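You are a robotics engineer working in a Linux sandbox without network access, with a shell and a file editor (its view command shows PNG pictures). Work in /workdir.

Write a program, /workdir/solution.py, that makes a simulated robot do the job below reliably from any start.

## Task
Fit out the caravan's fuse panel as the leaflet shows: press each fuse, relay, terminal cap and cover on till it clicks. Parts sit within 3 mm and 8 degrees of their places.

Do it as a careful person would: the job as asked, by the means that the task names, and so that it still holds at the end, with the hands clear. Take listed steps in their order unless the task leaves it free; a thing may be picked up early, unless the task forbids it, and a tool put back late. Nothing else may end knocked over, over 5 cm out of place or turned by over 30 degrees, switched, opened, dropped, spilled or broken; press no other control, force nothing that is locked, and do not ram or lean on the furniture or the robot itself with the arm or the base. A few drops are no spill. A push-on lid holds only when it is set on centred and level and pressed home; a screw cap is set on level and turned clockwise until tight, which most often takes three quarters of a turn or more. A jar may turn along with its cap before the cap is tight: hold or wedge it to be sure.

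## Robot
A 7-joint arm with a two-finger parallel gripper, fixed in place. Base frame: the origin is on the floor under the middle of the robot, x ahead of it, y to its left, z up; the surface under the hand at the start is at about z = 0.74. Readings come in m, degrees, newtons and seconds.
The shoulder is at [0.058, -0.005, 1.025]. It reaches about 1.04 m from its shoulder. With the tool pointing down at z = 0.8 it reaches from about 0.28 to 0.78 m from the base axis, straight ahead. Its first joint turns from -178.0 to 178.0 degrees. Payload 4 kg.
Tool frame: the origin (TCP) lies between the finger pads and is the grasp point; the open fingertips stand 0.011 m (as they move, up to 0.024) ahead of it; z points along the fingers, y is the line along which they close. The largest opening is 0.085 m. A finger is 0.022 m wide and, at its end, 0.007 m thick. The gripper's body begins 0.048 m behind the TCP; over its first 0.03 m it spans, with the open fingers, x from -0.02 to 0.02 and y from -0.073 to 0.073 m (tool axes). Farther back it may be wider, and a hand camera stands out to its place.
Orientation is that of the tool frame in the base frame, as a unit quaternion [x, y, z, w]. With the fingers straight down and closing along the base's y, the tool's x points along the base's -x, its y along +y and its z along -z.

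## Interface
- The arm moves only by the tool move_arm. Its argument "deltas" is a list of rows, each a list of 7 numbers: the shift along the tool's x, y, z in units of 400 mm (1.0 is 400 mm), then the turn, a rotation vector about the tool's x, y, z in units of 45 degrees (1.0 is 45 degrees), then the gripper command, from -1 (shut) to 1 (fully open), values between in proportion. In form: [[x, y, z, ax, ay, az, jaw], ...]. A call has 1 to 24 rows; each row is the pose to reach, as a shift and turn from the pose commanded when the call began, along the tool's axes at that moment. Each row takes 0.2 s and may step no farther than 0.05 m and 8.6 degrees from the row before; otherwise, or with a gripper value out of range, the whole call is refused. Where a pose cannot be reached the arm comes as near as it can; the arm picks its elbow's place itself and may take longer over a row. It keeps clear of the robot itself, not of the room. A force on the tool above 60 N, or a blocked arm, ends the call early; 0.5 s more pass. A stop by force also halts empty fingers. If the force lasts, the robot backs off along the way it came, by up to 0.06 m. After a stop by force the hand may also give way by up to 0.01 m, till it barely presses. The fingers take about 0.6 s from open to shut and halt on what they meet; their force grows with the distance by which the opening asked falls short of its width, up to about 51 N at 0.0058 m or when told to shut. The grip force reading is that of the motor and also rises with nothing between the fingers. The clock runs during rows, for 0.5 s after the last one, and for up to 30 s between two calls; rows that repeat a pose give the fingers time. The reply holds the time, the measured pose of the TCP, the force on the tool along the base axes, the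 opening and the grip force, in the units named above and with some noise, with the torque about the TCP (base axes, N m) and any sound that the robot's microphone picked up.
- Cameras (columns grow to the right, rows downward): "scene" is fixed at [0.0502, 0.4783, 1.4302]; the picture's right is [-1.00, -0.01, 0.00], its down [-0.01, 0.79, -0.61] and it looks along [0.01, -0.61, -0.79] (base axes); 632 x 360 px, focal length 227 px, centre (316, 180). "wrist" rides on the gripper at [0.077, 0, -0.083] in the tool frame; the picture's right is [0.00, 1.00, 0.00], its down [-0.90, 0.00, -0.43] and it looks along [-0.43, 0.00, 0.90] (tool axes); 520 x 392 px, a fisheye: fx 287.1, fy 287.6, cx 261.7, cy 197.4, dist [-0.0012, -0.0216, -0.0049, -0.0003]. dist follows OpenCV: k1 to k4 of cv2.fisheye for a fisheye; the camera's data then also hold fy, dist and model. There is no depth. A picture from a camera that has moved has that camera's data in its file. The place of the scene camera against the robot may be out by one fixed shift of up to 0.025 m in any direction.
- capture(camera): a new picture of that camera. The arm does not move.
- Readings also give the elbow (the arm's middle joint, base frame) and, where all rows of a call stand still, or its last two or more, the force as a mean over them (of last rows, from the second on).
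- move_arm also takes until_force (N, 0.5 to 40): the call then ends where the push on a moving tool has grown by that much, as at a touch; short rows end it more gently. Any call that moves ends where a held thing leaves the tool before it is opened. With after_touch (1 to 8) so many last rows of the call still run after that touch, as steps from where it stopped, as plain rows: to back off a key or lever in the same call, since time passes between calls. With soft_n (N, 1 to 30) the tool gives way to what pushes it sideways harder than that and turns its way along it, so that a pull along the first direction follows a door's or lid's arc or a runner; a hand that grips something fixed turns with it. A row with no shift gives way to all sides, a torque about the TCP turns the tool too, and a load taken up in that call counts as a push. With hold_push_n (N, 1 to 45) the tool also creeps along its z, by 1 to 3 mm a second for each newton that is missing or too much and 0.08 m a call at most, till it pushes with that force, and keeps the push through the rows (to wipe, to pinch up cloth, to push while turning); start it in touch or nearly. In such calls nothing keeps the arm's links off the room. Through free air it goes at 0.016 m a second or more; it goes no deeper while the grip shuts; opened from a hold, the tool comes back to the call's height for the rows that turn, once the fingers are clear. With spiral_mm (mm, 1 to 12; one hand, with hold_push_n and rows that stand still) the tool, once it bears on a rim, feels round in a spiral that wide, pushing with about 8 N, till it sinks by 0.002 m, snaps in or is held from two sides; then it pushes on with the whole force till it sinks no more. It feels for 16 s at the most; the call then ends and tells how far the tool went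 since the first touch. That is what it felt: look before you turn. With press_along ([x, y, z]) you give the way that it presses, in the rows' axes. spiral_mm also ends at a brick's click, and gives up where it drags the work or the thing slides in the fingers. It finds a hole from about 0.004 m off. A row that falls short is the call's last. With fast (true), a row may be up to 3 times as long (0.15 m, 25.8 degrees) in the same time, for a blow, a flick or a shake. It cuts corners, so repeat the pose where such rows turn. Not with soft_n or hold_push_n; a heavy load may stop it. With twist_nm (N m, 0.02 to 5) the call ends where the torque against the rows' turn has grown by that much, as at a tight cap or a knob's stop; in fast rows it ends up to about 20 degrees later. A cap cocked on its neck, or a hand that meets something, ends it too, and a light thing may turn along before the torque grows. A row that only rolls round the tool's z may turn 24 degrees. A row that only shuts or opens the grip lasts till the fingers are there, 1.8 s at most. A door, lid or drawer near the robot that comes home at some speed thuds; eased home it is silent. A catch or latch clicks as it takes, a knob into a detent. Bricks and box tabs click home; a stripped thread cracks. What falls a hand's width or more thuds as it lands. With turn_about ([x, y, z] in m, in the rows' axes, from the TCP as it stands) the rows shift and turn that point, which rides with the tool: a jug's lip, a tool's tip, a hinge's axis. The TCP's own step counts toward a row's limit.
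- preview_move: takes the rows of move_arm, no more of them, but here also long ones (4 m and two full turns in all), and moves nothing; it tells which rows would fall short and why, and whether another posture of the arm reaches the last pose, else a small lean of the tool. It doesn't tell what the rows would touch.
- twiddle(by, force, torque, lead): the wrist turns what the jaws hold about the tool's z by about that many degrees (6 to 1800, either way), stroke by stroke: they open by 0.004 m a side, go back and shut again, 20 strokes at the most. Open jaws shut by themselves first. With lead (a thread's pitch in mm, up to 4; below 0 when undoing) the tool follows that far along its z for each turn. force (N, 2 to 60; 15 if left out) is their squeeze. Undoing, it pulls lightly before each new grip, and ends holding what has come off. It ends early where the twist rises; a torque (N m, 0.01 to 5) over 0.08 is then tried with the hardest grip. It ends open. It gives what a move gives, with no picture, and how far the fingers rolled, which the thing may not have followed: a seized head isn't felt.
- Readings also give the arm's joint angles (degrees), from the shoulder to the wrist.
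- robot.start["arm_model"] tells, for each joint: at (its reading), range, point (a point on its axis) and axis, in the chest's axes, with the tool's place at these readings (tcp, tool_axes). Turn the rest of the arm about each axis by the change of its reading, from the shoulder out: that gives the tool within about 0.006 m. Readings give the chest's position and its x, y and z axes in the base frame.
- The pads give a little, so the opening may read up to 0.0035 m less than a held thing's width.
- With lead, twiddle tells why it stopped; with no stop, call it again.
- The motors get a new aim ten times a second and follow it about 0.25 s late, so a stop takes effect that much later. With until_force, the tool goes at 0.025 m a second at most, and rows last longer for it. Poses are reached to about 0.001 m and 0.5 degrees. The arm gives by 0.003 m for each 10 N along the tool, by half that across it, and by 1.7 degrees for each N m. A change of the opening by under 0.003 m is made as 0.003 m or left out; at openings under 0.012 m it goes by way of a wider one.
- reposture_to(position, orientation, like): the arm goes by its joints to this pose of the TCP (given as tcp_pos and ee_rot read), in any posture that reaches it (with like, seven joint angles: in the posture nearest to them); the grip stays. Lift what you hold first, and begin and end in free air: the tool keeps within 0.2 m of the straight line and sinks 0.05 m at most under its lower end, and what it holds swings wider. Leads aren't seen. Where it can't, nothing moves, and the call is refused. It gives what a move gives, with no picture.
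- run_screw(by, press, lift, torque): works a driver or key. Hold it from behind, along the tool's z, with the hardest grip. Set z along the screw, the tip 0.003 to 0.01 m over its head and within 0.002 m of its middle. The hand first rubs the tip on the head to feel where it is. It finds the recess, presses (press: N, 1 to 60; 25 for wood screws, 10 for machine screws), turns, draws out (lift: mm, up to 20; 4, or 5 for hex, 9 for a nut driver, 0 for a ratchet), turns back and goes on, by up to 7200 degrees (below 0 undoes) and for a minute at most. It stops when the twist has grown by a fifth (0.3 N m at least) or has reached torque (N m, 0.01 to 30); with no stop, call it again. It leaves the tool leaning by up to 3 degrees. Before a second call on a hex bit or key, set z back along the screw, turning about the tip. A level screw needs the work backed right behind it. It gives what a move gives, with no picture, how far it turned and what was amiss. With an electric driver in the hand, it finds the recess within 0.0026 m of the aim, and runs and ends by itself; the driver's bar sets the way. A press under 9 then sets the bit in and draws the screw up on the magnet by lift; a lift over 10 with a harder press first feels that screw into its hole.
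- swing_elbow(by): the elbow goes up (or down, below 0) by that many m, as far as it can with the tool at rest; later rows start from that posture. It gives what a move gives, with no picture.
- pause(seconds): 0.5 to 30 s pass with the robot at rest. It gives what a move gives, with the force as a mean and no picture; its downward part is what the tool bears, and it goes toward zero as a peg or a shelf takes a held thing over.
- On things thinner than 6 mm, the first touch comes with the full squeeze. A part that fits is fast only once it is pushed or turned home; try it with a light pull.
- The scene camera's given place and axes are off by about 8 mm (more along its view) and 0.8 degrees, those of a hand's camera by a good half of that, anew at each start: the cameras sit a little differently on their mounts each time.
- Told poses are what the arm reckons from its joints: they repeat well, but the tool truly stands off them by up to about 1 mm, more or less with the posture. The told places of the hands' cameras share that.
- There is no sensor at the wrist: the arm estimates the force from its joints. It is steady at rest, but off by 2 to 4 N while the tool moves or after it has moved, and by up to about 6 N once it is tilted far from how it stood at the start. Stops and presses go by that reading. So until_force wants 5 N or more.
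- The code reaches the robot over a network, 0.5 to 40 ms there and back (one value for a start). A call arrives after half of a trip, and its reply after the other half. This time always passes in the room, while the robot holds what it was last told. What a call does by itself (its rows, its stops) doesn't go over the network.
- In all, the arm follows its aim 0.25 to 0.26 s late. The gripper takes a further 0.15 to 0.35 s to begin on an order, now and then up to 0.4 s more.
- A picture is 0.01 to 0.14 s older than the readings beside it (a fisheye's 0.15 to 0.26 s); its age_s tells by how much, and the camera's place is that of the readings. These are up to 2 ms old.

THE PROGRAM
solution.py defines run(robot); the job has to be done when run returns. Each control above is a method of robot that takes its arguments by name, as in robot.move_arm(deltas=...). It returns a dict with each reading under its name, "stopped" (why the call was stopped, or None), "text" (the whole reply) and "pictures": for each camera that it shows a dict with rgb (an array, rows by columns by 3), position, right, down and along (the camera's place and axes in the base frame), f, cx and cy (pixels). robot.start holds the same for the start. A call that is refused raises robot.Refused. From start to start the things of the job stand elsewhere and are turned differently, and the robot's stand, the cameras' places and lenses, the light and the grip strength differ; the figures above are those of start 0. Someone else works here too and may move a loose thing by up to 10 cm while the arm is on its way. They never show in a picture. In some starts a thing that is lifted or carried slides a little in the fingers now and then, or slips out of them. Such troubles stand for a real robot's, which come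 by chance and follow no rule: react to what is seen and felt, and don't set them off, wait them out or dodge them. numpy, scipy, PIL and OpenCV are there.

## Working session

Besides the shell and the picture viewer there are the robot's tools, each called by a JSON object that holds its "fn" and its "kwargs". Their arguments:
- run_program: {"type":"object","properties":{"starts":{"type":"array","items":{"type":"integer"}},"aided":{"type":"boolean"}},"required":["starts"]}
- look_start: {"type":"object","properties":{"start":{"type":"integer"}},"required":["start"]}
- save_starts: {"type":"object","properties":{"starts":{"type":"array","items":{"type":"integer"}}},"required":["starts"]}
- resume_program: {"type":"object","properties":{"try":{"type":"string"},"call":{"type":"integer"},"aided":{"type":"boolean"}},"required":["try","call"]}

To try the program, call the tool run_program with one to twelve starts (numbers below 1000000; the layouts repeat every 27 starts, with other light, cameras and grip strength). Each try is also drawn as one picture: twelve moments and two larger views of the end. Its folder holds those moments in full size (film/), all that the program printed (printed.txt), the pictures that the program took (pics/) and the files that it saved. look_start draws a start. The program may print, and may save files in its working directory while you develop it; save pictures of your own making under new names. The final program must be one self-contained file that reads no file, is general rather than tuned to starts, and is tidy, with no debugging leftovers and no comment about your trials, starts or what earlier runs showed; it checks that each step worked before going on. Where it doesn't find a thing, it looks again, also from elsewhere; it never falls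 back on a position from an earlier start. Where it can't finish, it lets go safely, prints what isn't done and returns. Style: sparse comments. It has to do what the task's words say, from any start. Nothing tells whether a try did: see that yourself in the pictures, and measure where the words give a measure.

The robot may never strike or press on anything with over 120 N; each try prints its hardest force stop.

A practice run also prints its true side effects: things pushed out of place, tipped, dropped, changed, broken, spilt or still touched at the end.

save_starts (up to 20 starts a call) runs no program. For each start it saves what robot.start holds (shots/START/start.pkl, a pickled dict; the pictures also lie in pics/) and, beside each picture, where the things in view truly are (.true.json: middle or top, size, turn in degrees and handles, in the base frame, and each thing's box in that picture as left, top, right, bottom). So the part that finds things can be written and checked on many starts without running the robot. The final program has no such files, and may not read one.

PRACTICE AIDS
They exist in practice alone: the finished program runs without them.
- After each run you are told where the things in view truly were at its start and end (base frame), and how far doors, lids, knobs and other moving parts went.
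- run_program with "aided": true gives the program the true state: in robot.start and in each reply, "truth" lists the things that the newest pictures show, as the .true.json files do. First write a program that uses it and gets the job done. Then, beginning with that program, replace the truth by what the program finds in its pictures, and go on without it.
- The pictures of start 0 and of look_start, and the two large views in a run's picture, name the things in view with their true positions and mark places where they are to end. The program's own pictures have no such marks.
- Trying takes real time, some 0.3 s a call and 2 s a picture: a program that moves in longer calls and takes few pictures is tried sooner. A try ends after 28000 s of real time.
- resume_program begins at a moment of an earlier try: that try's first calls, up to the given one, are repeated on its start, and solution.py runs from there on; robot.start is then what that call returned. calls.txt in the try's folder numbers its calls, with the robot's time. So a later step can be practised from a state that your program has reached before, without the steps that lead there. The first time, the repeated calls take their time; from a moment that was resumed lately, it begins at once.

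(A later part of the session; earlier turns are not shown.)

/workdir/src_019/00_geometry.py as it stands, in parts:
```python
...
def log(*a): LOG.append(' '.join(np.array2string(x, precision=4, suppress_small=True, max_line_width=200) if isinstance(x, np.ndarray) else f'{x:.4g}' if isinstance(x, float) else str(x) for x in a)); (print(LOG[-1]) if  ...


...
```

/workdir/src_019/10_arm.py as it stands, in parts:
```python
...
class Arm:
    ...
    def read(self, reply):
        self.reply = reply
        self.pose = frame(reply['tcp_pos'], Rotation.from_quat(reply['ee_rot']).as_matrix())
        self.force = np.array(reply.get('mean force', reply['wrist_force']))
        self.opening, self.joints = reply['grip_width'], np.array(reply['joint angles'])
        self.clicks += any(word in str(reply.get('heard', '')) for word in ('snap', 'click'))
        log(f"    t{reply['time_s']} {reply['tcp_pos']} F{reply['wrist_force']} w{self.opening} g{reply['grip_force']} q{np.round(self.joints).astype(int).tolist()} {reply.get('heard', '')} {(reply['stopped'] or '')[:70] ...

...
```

```bash
cd /workdir && cat > ctx.py <<'E'
import sys,re
# ctx.py run start line before after [-t]
r,s,n,b,a=sys.argv[1:6]; n,b,a=int(n),int(b),int(a)
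L=[(i+1,l) for i,l in enumerate(open(f'runs/{r}_start{s}/log.txt').read().splitlines())]
keep=lambda l:not re.search('rejected|ended early|^   held' + ('' if '-t' in sys.argv else '|^    t\\d|missed by')+('' if '-p' in sys.argv else '|picture'),l)
B=[x for x in L[:n] if keep(x[1])][-b:]; A=[x for x in L[n:] if keep(x[1])][:a]
for i,l in B+A: print(re.sub(r'\s+',' ',l).replace('clear fuse ','')[:165])
E
for x in "15 428" "17 689" "21 782"; do set -- $x; echo "== $x"; python3 ctx.py 019 $1 $2 4 3|grep "seen\|refit"; done;  for x in "15 455" "15 1015" "16 966" "17 923" "17 1028" "19 251" "20 1010" "22 442" "22 465" "23 537" "23 782" "24 914"; do set -- $x; echo "== $x"; python3 ctx.py 019 $1 $2 4 0|grep grasp.*cost; python3 ctx.py 019 $1 $2 3 0 -t | grep "^ t"|tail -1; python3 ctx.py 019 $1 $2 1 1|tail -1; done
```

```text
== 15 428
 refit blue fuse at [ 0.7993 -0.1958 0.7426] yaw -78.9 up [1. 0. 0.05] q 0.94 n 524 moved [-0.7089 0.4041 0. ]
 seen orange fuse at [ 0.7717 -0.2608 0.7426] yaw -122.6 up [1. 0. 0.05] q 0.69 n 1162
 seen blue fuse at [ 0.7774 -0.2116 0.7495] yaw 38.7 up [0. 1. 0.] q 0.73 n 730
 refit blue fuse at [ 0.7782 -0.2098 0.7495] yaw 39.7 up [0. 1. 0.] q 0.74 n 304 moved [0.866 1.7018 0. ]
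== 17 689
 refit yellow fuse at [ 0.3151 -0.0892 0.7426] yaw -113.5 up [1. 0. 0.05] q 0.75 n 536 moved [-0.0472 -1.263 0. ]
 seen yellow fuse at [ 0.2706 -0.1327 0.7426] yaw -112.1 up [1. 0. 0.05] q 0.84 n 1210
 seen yellow fuse at [ 0.2716 -0.1322 0.7426] yaw -112.7 up [1. 0. 0.05] q 0.92 n 1392
 refit yellow fuse at [ 0.2723 -0.1315 0.7426] yaw -113.4 up [1. 0. 0.05] q 0.80 n 578 moved [0.7347 0.6601 0. ]
== 21 782
 refit red fuse at [ 0.6357 -0.3565 0.7426] yaw 1.1 up [1. 0. 0.05] q 0.93 n 587 moved [1.5147 0.0474 0. ]
 seen red fuse at [ 0.6834 -0.3436 0.7426] yaw -1.9 up [1. 0. 0.05] q 0.96 n 1368
 seen red fuse at [ 0.6833 -0.3437 0.7426] yaw -1.7 up [1. 0. 0.05] q 0.97 n 1400
 refit red fuse at [ 0.684 -0.3437 0.7426] yaw -1.4 up [1. 0. 0.05] q 0.93 n 587 moved [ 0.7136 -0.0974 0. ]
== 15 455
 grasp fuse to stage cost 1.5 axis 0 lean 12 roll -123 [ 0.772 -0.215 0.766] 0.016 True
 t393.7 [0.4878, 0.1601, 0.8001] F[-0.8, -3.0, -1.9] w0.0 g40.8 q[14, 40, -20, 105, 37, 42, 32] stopped in row 6: the held thing left the tool; the commanded pose is
 seen blue fuse at [0.5085 0.1352 0.7426] yaw 124.1 up [1. 0. 0.05] q 0.94 n 1337
== 15 1015
 grasp relay to stage cost 0.4 axis 1 lean 0 roll -106 [ 0.6493 -0.3834 0.7671] 0.033 False
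 t868.7 [0.4673, 0.0392, 0.7975] F[0.8, -2.9, -0.4] w0.0 g36.8 q[-7, 36, -18, 112, 20, 34, 83] stopped in row 7: the held thing left the tool; the commanded pose is 
 seen black relay at [0.472 0. 0.748] yaw -70.1 up [1. 0. 0.] q 0.85 n 4177
== 16 966
 grasp relay to stage cost 3.5 axis 1 lean 16 roll -113 [ 0.211 -0.7681 0.769 ] 0.033 True
 t710.4 [0.2259, -0.5727, 0.822] F[-0.7, 0.4, 1.1] w0.0 g39.0 q[-65, 44, 15, 86, -16, 40, -9] stopped in row 13: the held thing left the tool; the commanded pose is
 seen black relay at [ 0.2415 -0.6393 0.748 ] yaw -52.0 up [1. 0. 0.] q 0.86 n 4520
== 17 923
 grasp relay to stage cost 0.3 axis 1 lean 0 roll -21 [ 0.7167 -0.1123 0.7671] 0.033 False
 t691.8 [0.4237, 0.1271, 0.7964] F[0.6, -0.8, 0.0] w0.0 g41.0 q[-2, 37, -30, 116, 33, 35, 47] stopped in row 17: the held thing left the tool; the commanded pose is
 seen purple relay at [0.411 0.0641 0.748 ] yaw -137.3 up [1. 0. 0.] q 0.96 n 3749
== 17 1028
 grasp relay to stage cost 0.4 axis 1 lean 0 roll 0 [ 0.666 -0.2541 0.7671] 0.033 False
 t762.1 [0.6073, -0.1773, 0.796] F[1.5, -0.7, 0.6] w0.0 g44.0 q[-19, 50, -2, 77, 2, 52, 20] stopped in row 4: the held thing left the tool; the commanded pose is 
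 seen black terminal cap at [ 0.6589 -0.2389 0.7605] yaw -53.7 up [ 0.97 -0.09 0.21] q 0.87 n 2574
== 19 251
 grasp fuse direct cost 6.5 axis 1 lean 65 roll -94 [0.4354 0.0873 0.7602] 0.0291 True
 t205.1 [0.435, 0.0875, 0.8291] F[-2.0, -1.8, 1.7] w0.0 g43.9 q[84, 79, 66, 98, -8, 63, -107] stopped in row 3: the held thing left the tool; the commanded pose is 
 seen blue fuse at [0.4228 0.1432 0.7426] yaw -69.9 up [1. 0. 0.05] q 0.91 n 1329
== 20 1010
 grasp relay to stage cost 0.9 axis 1 lean 0 roll -142 [ 0.4061 -0.0818 0.7671] 0.033 False
 t799.2 [0.3892, -0.0745, 0.7973] F[0.1, 0.2, -1.5] w0.0 g37.8 q[-26, 31, -18, 126, 21, 26, 56] stopped in row 4: the held thing left the tool; the commanded pose is
 seen black relay at [ 0.3896 -0.0734 0.748 ] yaw -135.4 up [1. 0. 0.] q 0.91 n 4810
== 22 442
 grasp fuse direct cost 6.5 axis 1 lean 65 roll -93 [0.4327 0.1697 0.7602] 0.0291 True
 t355.6 [0.4323, 0.1696, 0.8295] F[0.8, 0.3, 0.0] w0.0192 g0.3 q[83, 67, 43, 94, 17, 65, -130] 
 seen blue fuse at [0.452 0.1108 0.7426] yaw -49.0 up [1. 0. 0.05] q 0.95 n 1483
== 22 465
 grasp fuse to stage cost 8.0 axis 2 lean 3 roll 23 [0.4596 0.1159 0.7652] 0.0285 True
 t374.1 [0.4494, 0.1533, 0.8113] F[0.3, 0.5, 0.2] w0.0 g41.2 q[10, 35, -12, 110, 6, 36, -3] 
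 seen blue fuse at [0.4032 0.1599 0.7495] yaw -158.2 up [0. 1. 0.] q 0.65 n 881
== 23 537
 grasp fuse to stage cost 2.9 axis 1 lean 0 roll -49 [0.6441 0.4223 0.7643] 0.0291 True
 t432.5 [0.4997, 0.3482, 0.8092] F[0.8, 0.9, -0.2] w0.0 g36.1 q[26, 50, -24, 79, 22, 56, -100] stopped in row 7: the held thing left the tool; the commanded pose is 
 seen green fuse at [0.4756 0.4047 0.7426] yaw 113.8 up [1. 0. 0.05] q 0.95 n 1551
== 23 782
 grasp fuse to stage cost 6.4 axis 2 lean 12 roll -6 [ 0.7391 -0.2661 0.7661] 0.0285 True
 t620.5 [0.5349, -0.0529, 0.8164] F[-2.4, 1.3, 0.4] w0.0 g35.2 q[-16, 35, -12, 108, 12, 29, -2] stopped in row 11: the held thing left the tool; the commanded pose i
 seen red fuse at [ 0.5126 -0.0431 0.7426] yaw 150.6 up [1. 0. 0.05] q 0.93 n 1615
== 24 914
 grasp relay to stage cost 0.5 axis 1 lean 0 roll -140 [ 0.6819 -0.0528 0.7671] 0.033 False
 t715.5 [0.4758, -0.0415, 0.7973] F[-1.3, -0.5, 0.6] w0.0 g41.4 q[-22, 38, -24, 110, 25, 37, -16] stopped in row 19: the held thing left the tool; the commanded pose
 seen black relay at [ 0.4529 -0.053 0.748 ] yaw -85.5 up [1. 0. 0.] q 0.83 n 4519
```

```bash
cd /workdir && python3 ctx.py 019 17 1291 9 12 -t -p; echo; python3 ctx.py 019 17 1394 8 0 -p; echo ==16; python3 ctx.py 019 16 1306 75 0 | grep -v "press\|slide" ; python3 ctx.py 019 16 1306 75 0 | grep "press\|slide" | sed 's/.*slide/s/; s/press/p/' | cut -c1-45| paste -sd' '; echo ==18;  python3 ctx.py 019 18 633 6 5 -p; echo ==24; python3 ctx.py 019 24 589 6 5 -p
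```

```text
 t933.0 [0.675, 0.4979, 0.8277] F[-1.3, -1.7, -0.3] w0.0412 g0.1 q[49, 72, 14, 25, 7, 69, -57] 
 picture 108
 refit cover at [0.719 0.4909 0.7525] yaw 171.3 up [0. 0. 1.] q 0.97 n 9181 moved [-0.4272 -0.078 0. ]
 grasp fuse cover direct cost 4.5 axis 1 lean 24 roll -47 [0.6927 0.4949 0.778 ] 0.041 False
 t934.4 [0.6926, 0.4963, 0.8111] F[0.0, -1.2, 0.0] w0.0412 g0.1 q[47, 77, 14, 18, 6, 71, -56] 
 t936.6 [0.693, 0.4941, 0.7774] F[-1.4, -1.4, 0.7] w0.0412 g0.1 q[47, 78, 14, 22, 7, 67, -56] 
 height at grasp -0.6197
 t937.5 [0.6931, 0.4941, 0.7775] F[-1.3, -1.3, 0.6] w0.0307 g21.2 q[47, 78, 14, 22, 7, 66, -56] 
 TROUBLE cover of the back row there is no free way
 t939.4 [0.6926, 0.4943, 0.8029] F[-0.9, -1.0, -2.5] w0.0307 g20.2 q[47, 77, 14, 20, 6, 69, -56] 
 t941.0 [0.6929, 0.4941, 0.8583] F[0.6, -1.4, -1.2] w0.0267 g0.2 q[46, 76, 13, 10, 6, 79, -53] stopped in row 2: the held thing left the tool; the commanded pose is 
 TROUBLE cover of the back row the part slipped out of the fingers
 t942.2 [0.6921, 0.4934, 0.883] F[0.9, -0.3, -2.0] w0.0267 g0.0 q[45, 78, 15, 2, 4, 86, -52] 
 TROUBLE cover of the back row there is no free way
 t943.6 [0.6915, 0.4919, 0.8952] F[0.2, -1.1, -1.8] w0.0267 g0.0 q[46, 77, 17, 2, 2, 86, -52] 
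 missed by [-6.1 2. 11.6] [0.3 0.4 0. ]
 t948.3 [0.139, 0.3537, 0.9601] F[-0.7, 0.1, -1.9] w0.0853 g0.0 q[66, 7, -14, 118, 5, 46, -14] 
 picture 109
 t950.6 [0.2341, 0.5963, 0.9699] F[-0.8, -0.4, 0.7] w0.0853 g0.0 q[70, 29, -8, 89, 12, 35, -16] 
 picture 110
 t952.9 [0.441, 0.4642, 0.9696] F[-1.2, 0.7, -2.5] w0.0853 g0.0 q[49, 26, -4, 94, 7, 32, -11] 

 picture 123
 picture 124
 seen cover at [0.7157 0.5189 0.7549] yaw 175.4 up [-0. -0.47 0.88] q 0.93 n 24543
 picture 125
 refit cover at [0.7164 0.5169 0.7549] yaw 175.7 up [-0. -0.47 0.88] q 0.98 n 8830 moved [ 0.7697 -2.0279 0. ]
 grasp fuse cover to stage cost 2.0 axis 1 lean 30 roll -45 [0.7108 0.5072 0.7734] 0.041 False
 height at grasp 0.6052
 TROUBLE cover of the front row the fingers did not close on it squarely
==16
 END black terminal cap height 0.1 clicks 1
SEAT cover of the back row 824
 seen cover at [ 0.5876 -0.4047 0.7525] yaw 59.4 up [0. 0. 1.] q 0.84 n 35041
 refit cover at [ 0.5876 -0.4039 0.7525] yaw 59.5 up [0. 0. 1.] q 0.96 n 9939 moved [-0.0637 0.8617 0. ]
 grasp fuse cover direct cost 4.8 axis 1 lean 24 roll -81 [ 0.5741 -0.4268 0.778 ] 0.036 False
 height at grasp -0.1197
 touched -6.4 over the mouth [-0.3 0.1 0.8]
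 END cover of the back row height 0 clicks 1
SEAT cover of the front row 892.5
 seen cover at [ 0.7978 -0.1974 0.7525] yaw 30.7 up [0. 0. 1.] q 0.96 n 34343
 refit cover at [ 0.793 -0.2004 0.7525] yaw 30.4 up [0. 0. 1.] q 0.88 n 10787 moved [-4.8315 -2.9087 0. ]
 grasp fuse cover direct cost 1.6 axis 1 lean 24 roll -134 [ 0.7847 -0.2052 0.775 ] 0.041 False
 height at grasp -0.6197
 touched -0.8999 over the mouth [-0.4 0.6 6.3]
 top felt 4.4
 END cover of the front row height 3.5 clicks 0
 TROUBLE cover of the front row it did not click
 p [ 0.1 -0.3 1.3] [-0.4 2.1 7.8]  p [ 0.1 -0.3 1.2] [-0.5 2.7 13. ]  p [-0.1 -0.4 1.2] [-0.2 2. 16.3]  p [ 0.1 -0.3 1.1] [-0.1 2.3 21.1]  p [-0. -0.3 1. ] [-1.4 2.7 24.6]  p [-0.4 -0.6 0.1] [-1.5 1.6 26.5] s [0. 0. 0.] [-0.3 -0. 0.8]  p [-0. -0.3 0.7] [ 0. 0.3 10.7]  p [-0.1 -0.4 0.7] [-0.1 0.4 13.3]  p [-0.1 -0.4 0.6] [ 0.1 0. 18. ]  p [-0. -0.3 0.4] [-0.3 1.3 20.7]  p [ 0.2 -0.2 -0.1] [ 0.5 1. 22.2]  p [-0. 0.1 -0.6] [ 1. 1.1 26. ] s [0. 0. 0.] [-0.2 0.1 6. ] s [-0. -1.3 0. ] [-0.2 -0.1 6. ] s [0. 0. 0.] [-0.2 -0.1 6. ] s [0. 1.3 0. ] [-0.2 0.1 6. ] s [0. 0. 0.] [-0.3 0. 5.9] s [1.3 0. 0. ] [-0.3 0. 5.9] s [2.6 0. 0. ] [ 1.8 -0.1 5.6] s [1.3 0. 0. ] [1.9 0. 5.4] s [0. 0. 0.] [1.6 0. 5.2] s [-1.3 -0. 0. ] [0.5 0.1 4.9] s [-2.6 -0. 0. ] [-1. 0. 4.7] s [-3.9 0. 0. ] [-3. -0.2 4.4] s [-5.2 -0. 0. ] [-4. -0.1 4.3] s [-6.5 0. 0. ] [-5.1 -0.3 3.9] s [-7.8 0. 0. ] [-5.8 -0.3 3.6] s [-6.5 0. 0. ] [-5.6 -0.3 3.7] s [-5.2 -0. 0. ] [-5.6 -0.3 3.7] s [-3.9 0. 0. ] [-5.6 -0.3 3.7] s [-2.6 -0. 0. ] [-4.6 -0.3 3.5] s [-1.3 -0. 0. ] [-3.3 0.1 3.4] s [0. 0. 0.] [-2.6 -0.2 3.2] s [1.3 0. 0. ] [-0.8 -0.2 3.3] s [2.6 0. 0. ] [-0.3 -0.1 3.3] s [3.9 0. 0. ] [ 1.1 -0.2 3. ]  p [-0.1 -0. 3. ] [ 3.1 -3.1 9.3]  p [-0.1 -0.1 3. ] [ 1.6 -2. 14.7]  p [-0.1 -0. 2.9]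 [ 1.1 -1.8 19. ]  p [-0.1 -0. 2.9] [ 1.8 -2. 22.3]  p [-0.2 -0.1 2.8] [ 2.9 -1.5 25.3]  p [-0.1 -0.1 2.5] [ 3.1 -1.7 29.9]  p [-0.1 -0.1 1.8] [ 2.4 -1.2 31.2]  p [ 0. -0.2 -0.6] [ 4.8 -2.7 31.4]  p [ 0. -0. -3.2] [ 4. -2.1 31. ]  p [-0.3 -0.1 4.2] [0.5 1.3 7.5]  p [-0.3 -0.1 4. ] [ 0.1 1.8 12.3]  p [-0.3 -0.2 3.9] [-0.7 2.5 15.9]  p [-0.3 -0.1 3.9] [ 0.7 2.4 19.2]  p [-0.2 -0.4 3.9] [ 1.5 3.1 23.9]  p [-0.4 -0.3 3.8] [ 1.7 2. 26.7]  p [-0.5 -0.4 3.7] [ 0.5 2.5 32.6]  p [-0.5 -0.5 3.7] [ 0.8 2.2 35.6]  p [-0.3 -0.4 3.7] [ 0.4 3. 41.1]  p [-0.3 -0.4 3.6] [ 0.4 3.2 44.5]  p [-0.5 -0.2 3.6] [ 1.6 2. 47.1]  p [-0.4 -0.3 3.5] [ 1.2 3.5 51. ]
==18
 refit orange fuse at [0.4396 0.0665 0.7426] yaw -76.8 up [1. 0. 0.05] q 0.84 n 577 moved [ 0.7264 -2.1183 0. ]
 grasp fuse direct cost 6.5 axis 1 lean 65 roll -90 [0.4348 0.087 0.7602] 0.0291 True
 height at grasp -0.1367
 picture 58
 touched -4.216 over the mouth [0.4 0.3 2.3]
 TROUBLE orange fuse in place 3 of the front row it does not sit in the fingers as planned
 set down at height -0.03826
 picture 59
 picture 60
 seen orange fuse at [0.4375 0.0708 0.7426] yaw -80.3 up [1. 0. 0.05] q 0.82 n 1588
 picture 61
==24
 refit green fuse at [0.431 0.3865 0.7426] yaw -43.8 up [1. 0. 0.05] q 0.94 n 569 moved [ 2.731 -1.5943 0. ]
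 grasp fuse direct cost 6.5 axis 1 lean 65 roll -92 [0.4158 0.4011 0.7602] 0.0291 True
 height at grasp -0.4367
 picture 53
 touched -3.838 over the mouth [0.4 0.3 2.7]
 TROUBLE green fuse in place 2 of the front row it does not sit in the fingers as planned
 set down at height -0.1369
 picture 54
 picture 55
 seen green fuse at [0.4264 0.3903 0.7426] yaw -44.9 up [1. 0. 0.05] q 0.95 n 1544
 picture 56
```

```bash
cd /workdir && wc -l src/*.py && cat src/00_geometry.py src/10_arm.py
```

```text
  134 src/00_geometry.py
  172 src/10_arm.py
   98 src/20_camera.py
   28 src/25_paint.py
  142 src/30_panel.py
  136 src/40_shapes.py
  219 src/50_scene.py
  275 src/60_planning.py
  351 src/70_job.py
   33 src/xbase.py
   50 src/xkin.py
 1638 total
"""Fit out the caravan's fuse panel in the leaflet's order: fuses, relays, terminal caps, covers."""
import heapq
import itertools
import pickle  # DBG
import time

import cv2
import numpy as np
from scipy.optimize import least_squares
from scipy.spatial import ConvexHull
from scipy.spatial.transform import Rotation

MM = 1e-3
UP = np.array([0.0, 0.0, 1.0])
DOWNWARD = np.diag([1.0, -1.0, -1.0])
LOG = []  # DBG
def log(*a): LOG.append(' '.join(np.array2string(x, precision=4, suppress_small=True, max_line_width=200) if isinstance(x, np.ndarray) else f'{x:.4g}' if isinstance(x, float) else str(x) for x in a)); (print(LOG[-1]) if __name__ == 'lib' else open('log.txt', 'a').write(LOG[-1] + '\n'))  # DBG


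class Trouble(Exception):
    """A step did not work out."""


def unit(v):
    v = np.asarray(v, float)
    return v / np.maximum(np.linalg.norm(v, axis=-1, keepdims=True), 1e-12)


def wrap(degrees, period=360):
    return (degrees + period / 2) % period - period / 2


def heading(v):
    return np.degrees(np.arctan2(v[..., 1], v[..., 0]))


def bearing(degrees):
    return np.array([np.cos(np.radians(degrees)), np.sin(np.radians(degrees)), 0.0])


def angle_between(a, b):
    return np.degrees(np.arccos(np.clip(np.sum(unit(a) * unit(b), axis=-1), -1, 1)))


def turn(x=0.0, y=0.0, z=0.0):
    return cv2.Rodrigues(np.radians([float(x), float(y), float(z)]))[0]


def turn_vector(R):
    return Rotation.from_matrix(R).as_rotvec(degrees=True)


def frame(p=(0, 0, 0), R=np.eye(3)):
    T = np.eye(4)
    T[:3, :3], T[:3, 3] = R, p
    return T


def inverse(T):
    return frame(-T[:3, :3].T @ T[:3, 3], T[:3, :3].T)


def apply(T, points):
    return np.asarray(points) @ T[:3, :3].T + T[:3, 3]


def shifted(T, by):
    return frame(T[:3, 3] + by, T[:3, :3])


def raised_to(T, z):
    return frame([T[0, 3], T[1, 3], z], T[:3, :3])


def nudged(T, step):
    """T moved by six numbers along its own axes: millimetres, then degrees."""
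    return T @ frame(np.asarray(step[:3]) * MM, turn(*step[3:]))


def hand_axes(twist, lean=0.0, toward=0.0):
    """Tool axes: fingers down with the camera at bearing `twist`, then swung by `lean` toward a bearing."""
    return turn(*(lean * bearing(toward - 90))) @ turn(z=twist) @ DOWNWARD


def swing_and_twist(R):
    swing = unit(np.cross(-UP, R[:, 2])) * angle_between(-UP, R[:, 2])
    return swing, heading(turn(*-swing) @ R[:, 0])


def box(x, y, z):
    """A box from three ranges in millimetres, as its low and high corner."""
    return np.array([x, y, z], float).T * MM


def span(middle, size):
    return middle - size / 2, middle + size / 2


def extent(points):
    return np.array([points.min(0), points.max(0)])


def corners(b):
    return np.array(list(itertools.product(*b.T)))


def box_distance(b, points):
    d = np.abs(points - b.mean(0)) - (b[1] - b[0]) / 2
    return np.linalg.norm(np.maximum(d, 0), axis=-1) + np.minimum(d.max(-1), 0)


def box_blocks(b, points, eye, margin=0.15 * MM):
    """Which of the points are hidden from the eye by the box."""
    d = eye - points
    d = np.where(np.abs(d) < 1e-9, 1e-9, d)
    low, high = (b[0] + margin - points) / d, (b[1] - margin - points) / d
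    enter, leave = np.minimum(low, high).max(-1), np.maximum(low, high).min(-1)
    return (enter < leave) & (leave > 0) & (enter < 1)


def lattice(b, pitch):
    axes = [np.linspace(low, high, int(np.ceil((high - low) / pitch)) + 1) for low, high in b.T]
    return np.stack(np.meshgrid(*axes), -1).reshape(-1, 3)


def box_skin(b, pitch):
    points = lattice(b, pitch)
    return points[box_distance(b, points) > -1e-9]


def hull_skin(cloud, pitch):
    points, planes = lattice(extent(cloud), pitch), ConvexHull(cloud).equations
    depth = -(points @ planes[:, :3].T + planes[:, 3]).max(1)
    return points[(depth > -0.25 * pitch) & (depth < 0.7 * pitch)]
FULL_OPENING = 0.085
PAD_HALF_WIDTH = 0.011


def fingertip(opening):
    """How far the fingertips stand ahead of the TCP."""
    return np.interp(opening, np.array([0, 10, 19, 30, 43, 60, 85]) * MM,
                     np.array([24.1, 24.4, 24.3, 23.7, 22.2, 18.8, 11.0]) * MM)


def finger_boxes(opening):
    gap, tip = opening / MM / 2, fingertip(opening) / MM
    right = [box((-11, 11), (gap, gap + 7), (tip - 38, tip)),
             box((-8, 8), (gap + 7, gap + 12.5), (tip - 38, tip - 7)),
             box((-14, 14), (gap, gap + 29), (tip - 48, tip - 35)),
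             box((-20, 20), (0, (gap + 29 + 70) / 2), (-48, tip - 45))]
    return right + [np.sort(b * [1, -1, 1], axis=0) for b in right]


HAND_BOXES = [box((-21, 21), (-73, 73), (-90, -46)),
              box((-38, 38), (-42, 42), (-145, -78)),
              box((-57, -30), (-24, 24), (-130, -88)),
              box((40, 104), (-21, 21), (-128, -78)),
              box((30, 86), (-49, 49), (-190, -118)),
              box((-46, 46), (-46, 46), (-355, -145))]


class Arm:
    """The arm with its gripper; keeps track of the commanded pose, from which rows are counted."""

    def __init__(self, robot):
        self.robot = robot
        model = robot.start['arm_model']
        points, axes = np.array(model['point']) + robot.start['chest position'], np.array(model['axis'])
        self.shoulder = np.array([*points[0, :2], points[1, 2]])
        self.upper_arm = abs((points[3] - points[1]) @ axes[2])
        self.forearm = abs((points[5] - points[3]) @ axes[4])
        self.hand = abs((np.array(model['tcp']) + robot.start['chest position'] - points[5]) @ axes[6])
        self.limits = np.array(model['range'])
        self.clicks = 0
        self.read(robot.start)
        self.aim = self.pose
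        self.asked_opening = min(self.opening, FULL_OPENING)

    def read(self, reply):
        self.reply = reply
        self.pose = frame(reply['tcp_pos'], Rotation.from_quat(reply['ee_rot']).as_matrix())
        self.force = np.array(reply.get('mean force', reply['wrist_force']))
        self.opening, self.joints = reply['grip_width'], np.array(reply['joint angles'])
        self.clicks += any(word in str(reply.get('heard', '')) for word in ('snap', 'click'))
        log(f"    t{reply['time_s']} {reply['tcp_pos']} F{reply['wrist_force']} w{self.opening} g{reply['grip_force']} q{np.round(self.joints).astype(int).tolist()} {reply.get('heard', '')} {(reply['stopped'] or '')[:70]}")  # DBG

    def posture(self, T):
        """Joint angles with the elbow straight up (None if out of reach), and the elbow's place."""
        line = T[:3, 3] - self.hand * T[:3, 2] - self.shoulder
        a, b, d = self.upper_arm, self.forearm, np.linalg.norm(line)
        if not abs(a - b) < d < a + b:
            return None, None
        swivel = heading(line)
        bend = np.degrees(np.arccos((d * d - a * a - b * b) / (2 * a * b)))
        pitch = angle_between(line, UP) - np.degrees(np.arccos((a * a + d * d - b * b) / (2 * a * d)))
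        M = (turn(z=swivel) @ turn(y=pitch + bend)).T @ T[:3, :3] * [-1, -1, 1]
        wrist = np.degrees([-np.arctan2(M[1, 2], M[0, 2]), np.arccos(np.clip(M[2, 2], -1, 1)),
                            -np.arctan2(M[2, 1], -M[2, 0])])
        elbow = self.shoulder + a * turn(z=swivel) @ turn(y=pitch) @ UP
        return np.array([swivel, pitch, 0, bend, *wrist]), elbow

    def roll(self, T):
        """The hand's twist counted from the camera facing outward, which is the middle of the last joint's range."""
        return wrap(swing_and_twist(T[:3, :3])[1] - heading(T[:3, 3] - self.shoulder))

    def ease(self, T):
        """Degrees left before a joint's end or a singular posture; below zero the pose is not used."""
        q, _ = self.posture(T)
        if q is None:
            return -90.0
        roll = self.roll(T)
        last_joint = roll + 0.6 * wrap(q[6] - roll)  # the elbow takes over a share of the turn
        return min(q[3] - 16, self.limits[3, 1] - 4 - q[3], 80 - abs(q[4]), q[5] - 10,
                   self.limits[5, 1] - 8 - q[5], 162 - max(abs(roll), abs(last_joint)))

    def between(self, A, B, step, via=()):
        """Poses from A to B; the hand rolls the way that keeps the last joint off its ends."""
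        (swing_a, twist_a), (swing_b, twist_b) = swing_and_twist(A[:3, :3]), swing_and_twist(B[:3, :3])
        spin = wrap(twist_b - twist_a)
        if abs(spin) > 20:
            spin = self.roll(B) - self.roll(A) + wrap(heading(B[:3, 3] - self.shoulder) - heading(A[:3, 3] - self.shoulder))
        turned = np.linalg.norm([*(swing_b - swing_a), spin]) * (1 + 0.1 * np.linalg.norm(swing_a + swing_b) / 90)
        line = np.array([A[:3, 3], *via, B[:3, 3]])
        covered = np.r_[0, np.cumsum(np.linalg.norm(np.diff(line, axis=0), axis=1) + 1e-9)]
        n = int(np.ceil(max(covered[-1] / step, turned / 8, 1)))
        return [frame([np.interp(k * covered[-1], covered, values) for values in line.T],
                      turn(*(swing_a + k * (swing_b - swing_a))) @ hand_axes(twist_a + k * spin))
                for k in np.arange(1, n + 1) / n]

    def send(self, poses, **options):
        """Runs the poses as rows. Returns False if a call ended early."""
        jaw = float(np.clip(2 * self.asked_opening / FULL_OPENING - 1, -1, 1))
        for first in range(0, len(poses), 24):
            chunk = poses[first:first + 24]
            steps = [inverse(self.aim) @ T for T in chunk]
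            rows = [[*map(float, S[:3, 3] / 0.4), *map(float, turn_vector(S[:3, :3]) / 45), jaw] for S in steps]
            try:
                self.read(self.robot.move_arm(deltas=rows, **options))
            except self.robot.Refused as refusal:
                raise Trouble(f'a move was refused ({refusal})')
            self.aim = chunk[-1]
            if self.reply['stopped'] or 'short' in self.reply['text']:
                log('    ended early:', self.reply['text'].split('elbow:')[1].split('chest pos')[0][24:300].replace('\n', ' '))  # DBG
                self.aim = self.pose
                return False
        return True

    def lag(self):
        return self.pose[:3, 3] - self.aim[:3, 3]

    def move(self, target, step=0.04, via=(), opening=None, **options):
        """A move that may meet something."""
        if opening is not None:
            self.asked_opening = opening
        return self.send(self.between(self.aim, target, step, via), **options)

    def go(self, target, step=0.04, via=(), opening=None):
        """A move through free air. Returns whether the tool got there."""
        start = self.aim
        self.move(target, step, via, opening)
        error = inverse(target) @ self.pose
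        shift, twist = error[:3, 3] / MM, turn_vector(error[:3, :3])
        if np.linalg.norm(shift) > 3 or np.linalg.norm(twist) > 2:
            log('    missed by', np.round(shift, 1), np.round(twist, 1))  # DBG
            if np.linalg.norm(self.force) < 7:
                self.aim = self.pose
            return False
        if np.linalg.norm(target[:3, 3] - start[:3, 3]) > 0.01:
            self.aim = nudged(self.aim, 0.25 * np.r_[shift, twist])
        return True

    def touch(self, target):
        """Goes slowly toward a pose until the tool meets something. Returns whether it did."""
        return not self.move(target, 0.004, until_force=6)

    def bear(self, pose, depth):
        """Aims below a pose in the way that the arm's give turns into a plain downward push."""
        outward = unit((pose[:3, 3] - self.shoulder) * [1, 1, 0])
        tilt = turn(*(0.058 * depth / MM * np.cross(UP, outward)))
        return self.move(frame(pose[:3, 3] - depth * (UP + 0.33 * outward), tilt @ pose[:3, :3]), 0.008)

    def grip(self, opening):
        self.asked_opening = opening
        self.send([self.aim])
        return self.opening

    def reposture(self, T):
        q, _ = self.posture(T)
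        try:
            self.read(self.robot.reposture_to(
                position=[float(v) for v in T[:3, 3]],
                orientation=[float(v) for v in Rotation.from_matrix(T[:3, :3]).as_quat()],
                like=None if q is None else [float(v) for v in np.clip(q, *self.limits.T)]))
        except self.robot.Refused as refusal:
            raise Trouble(f'a change of posture was refused ({refusal})')
        arrived = np.linalg.norm(self.pose[:3, 3] - T[:3, 3]) < 0.003
        self.aim = T if arrived else self.pose
        return arrived

    def raise_elbow(self):
        """Brings the elbow back up where it has drifted to the side."""
        if abs(self.joints[2]) > 40:
            try:
                self.read(self.robot.swing_elbow(by=0.3))
            except self.robot.Refused:
                pass
```

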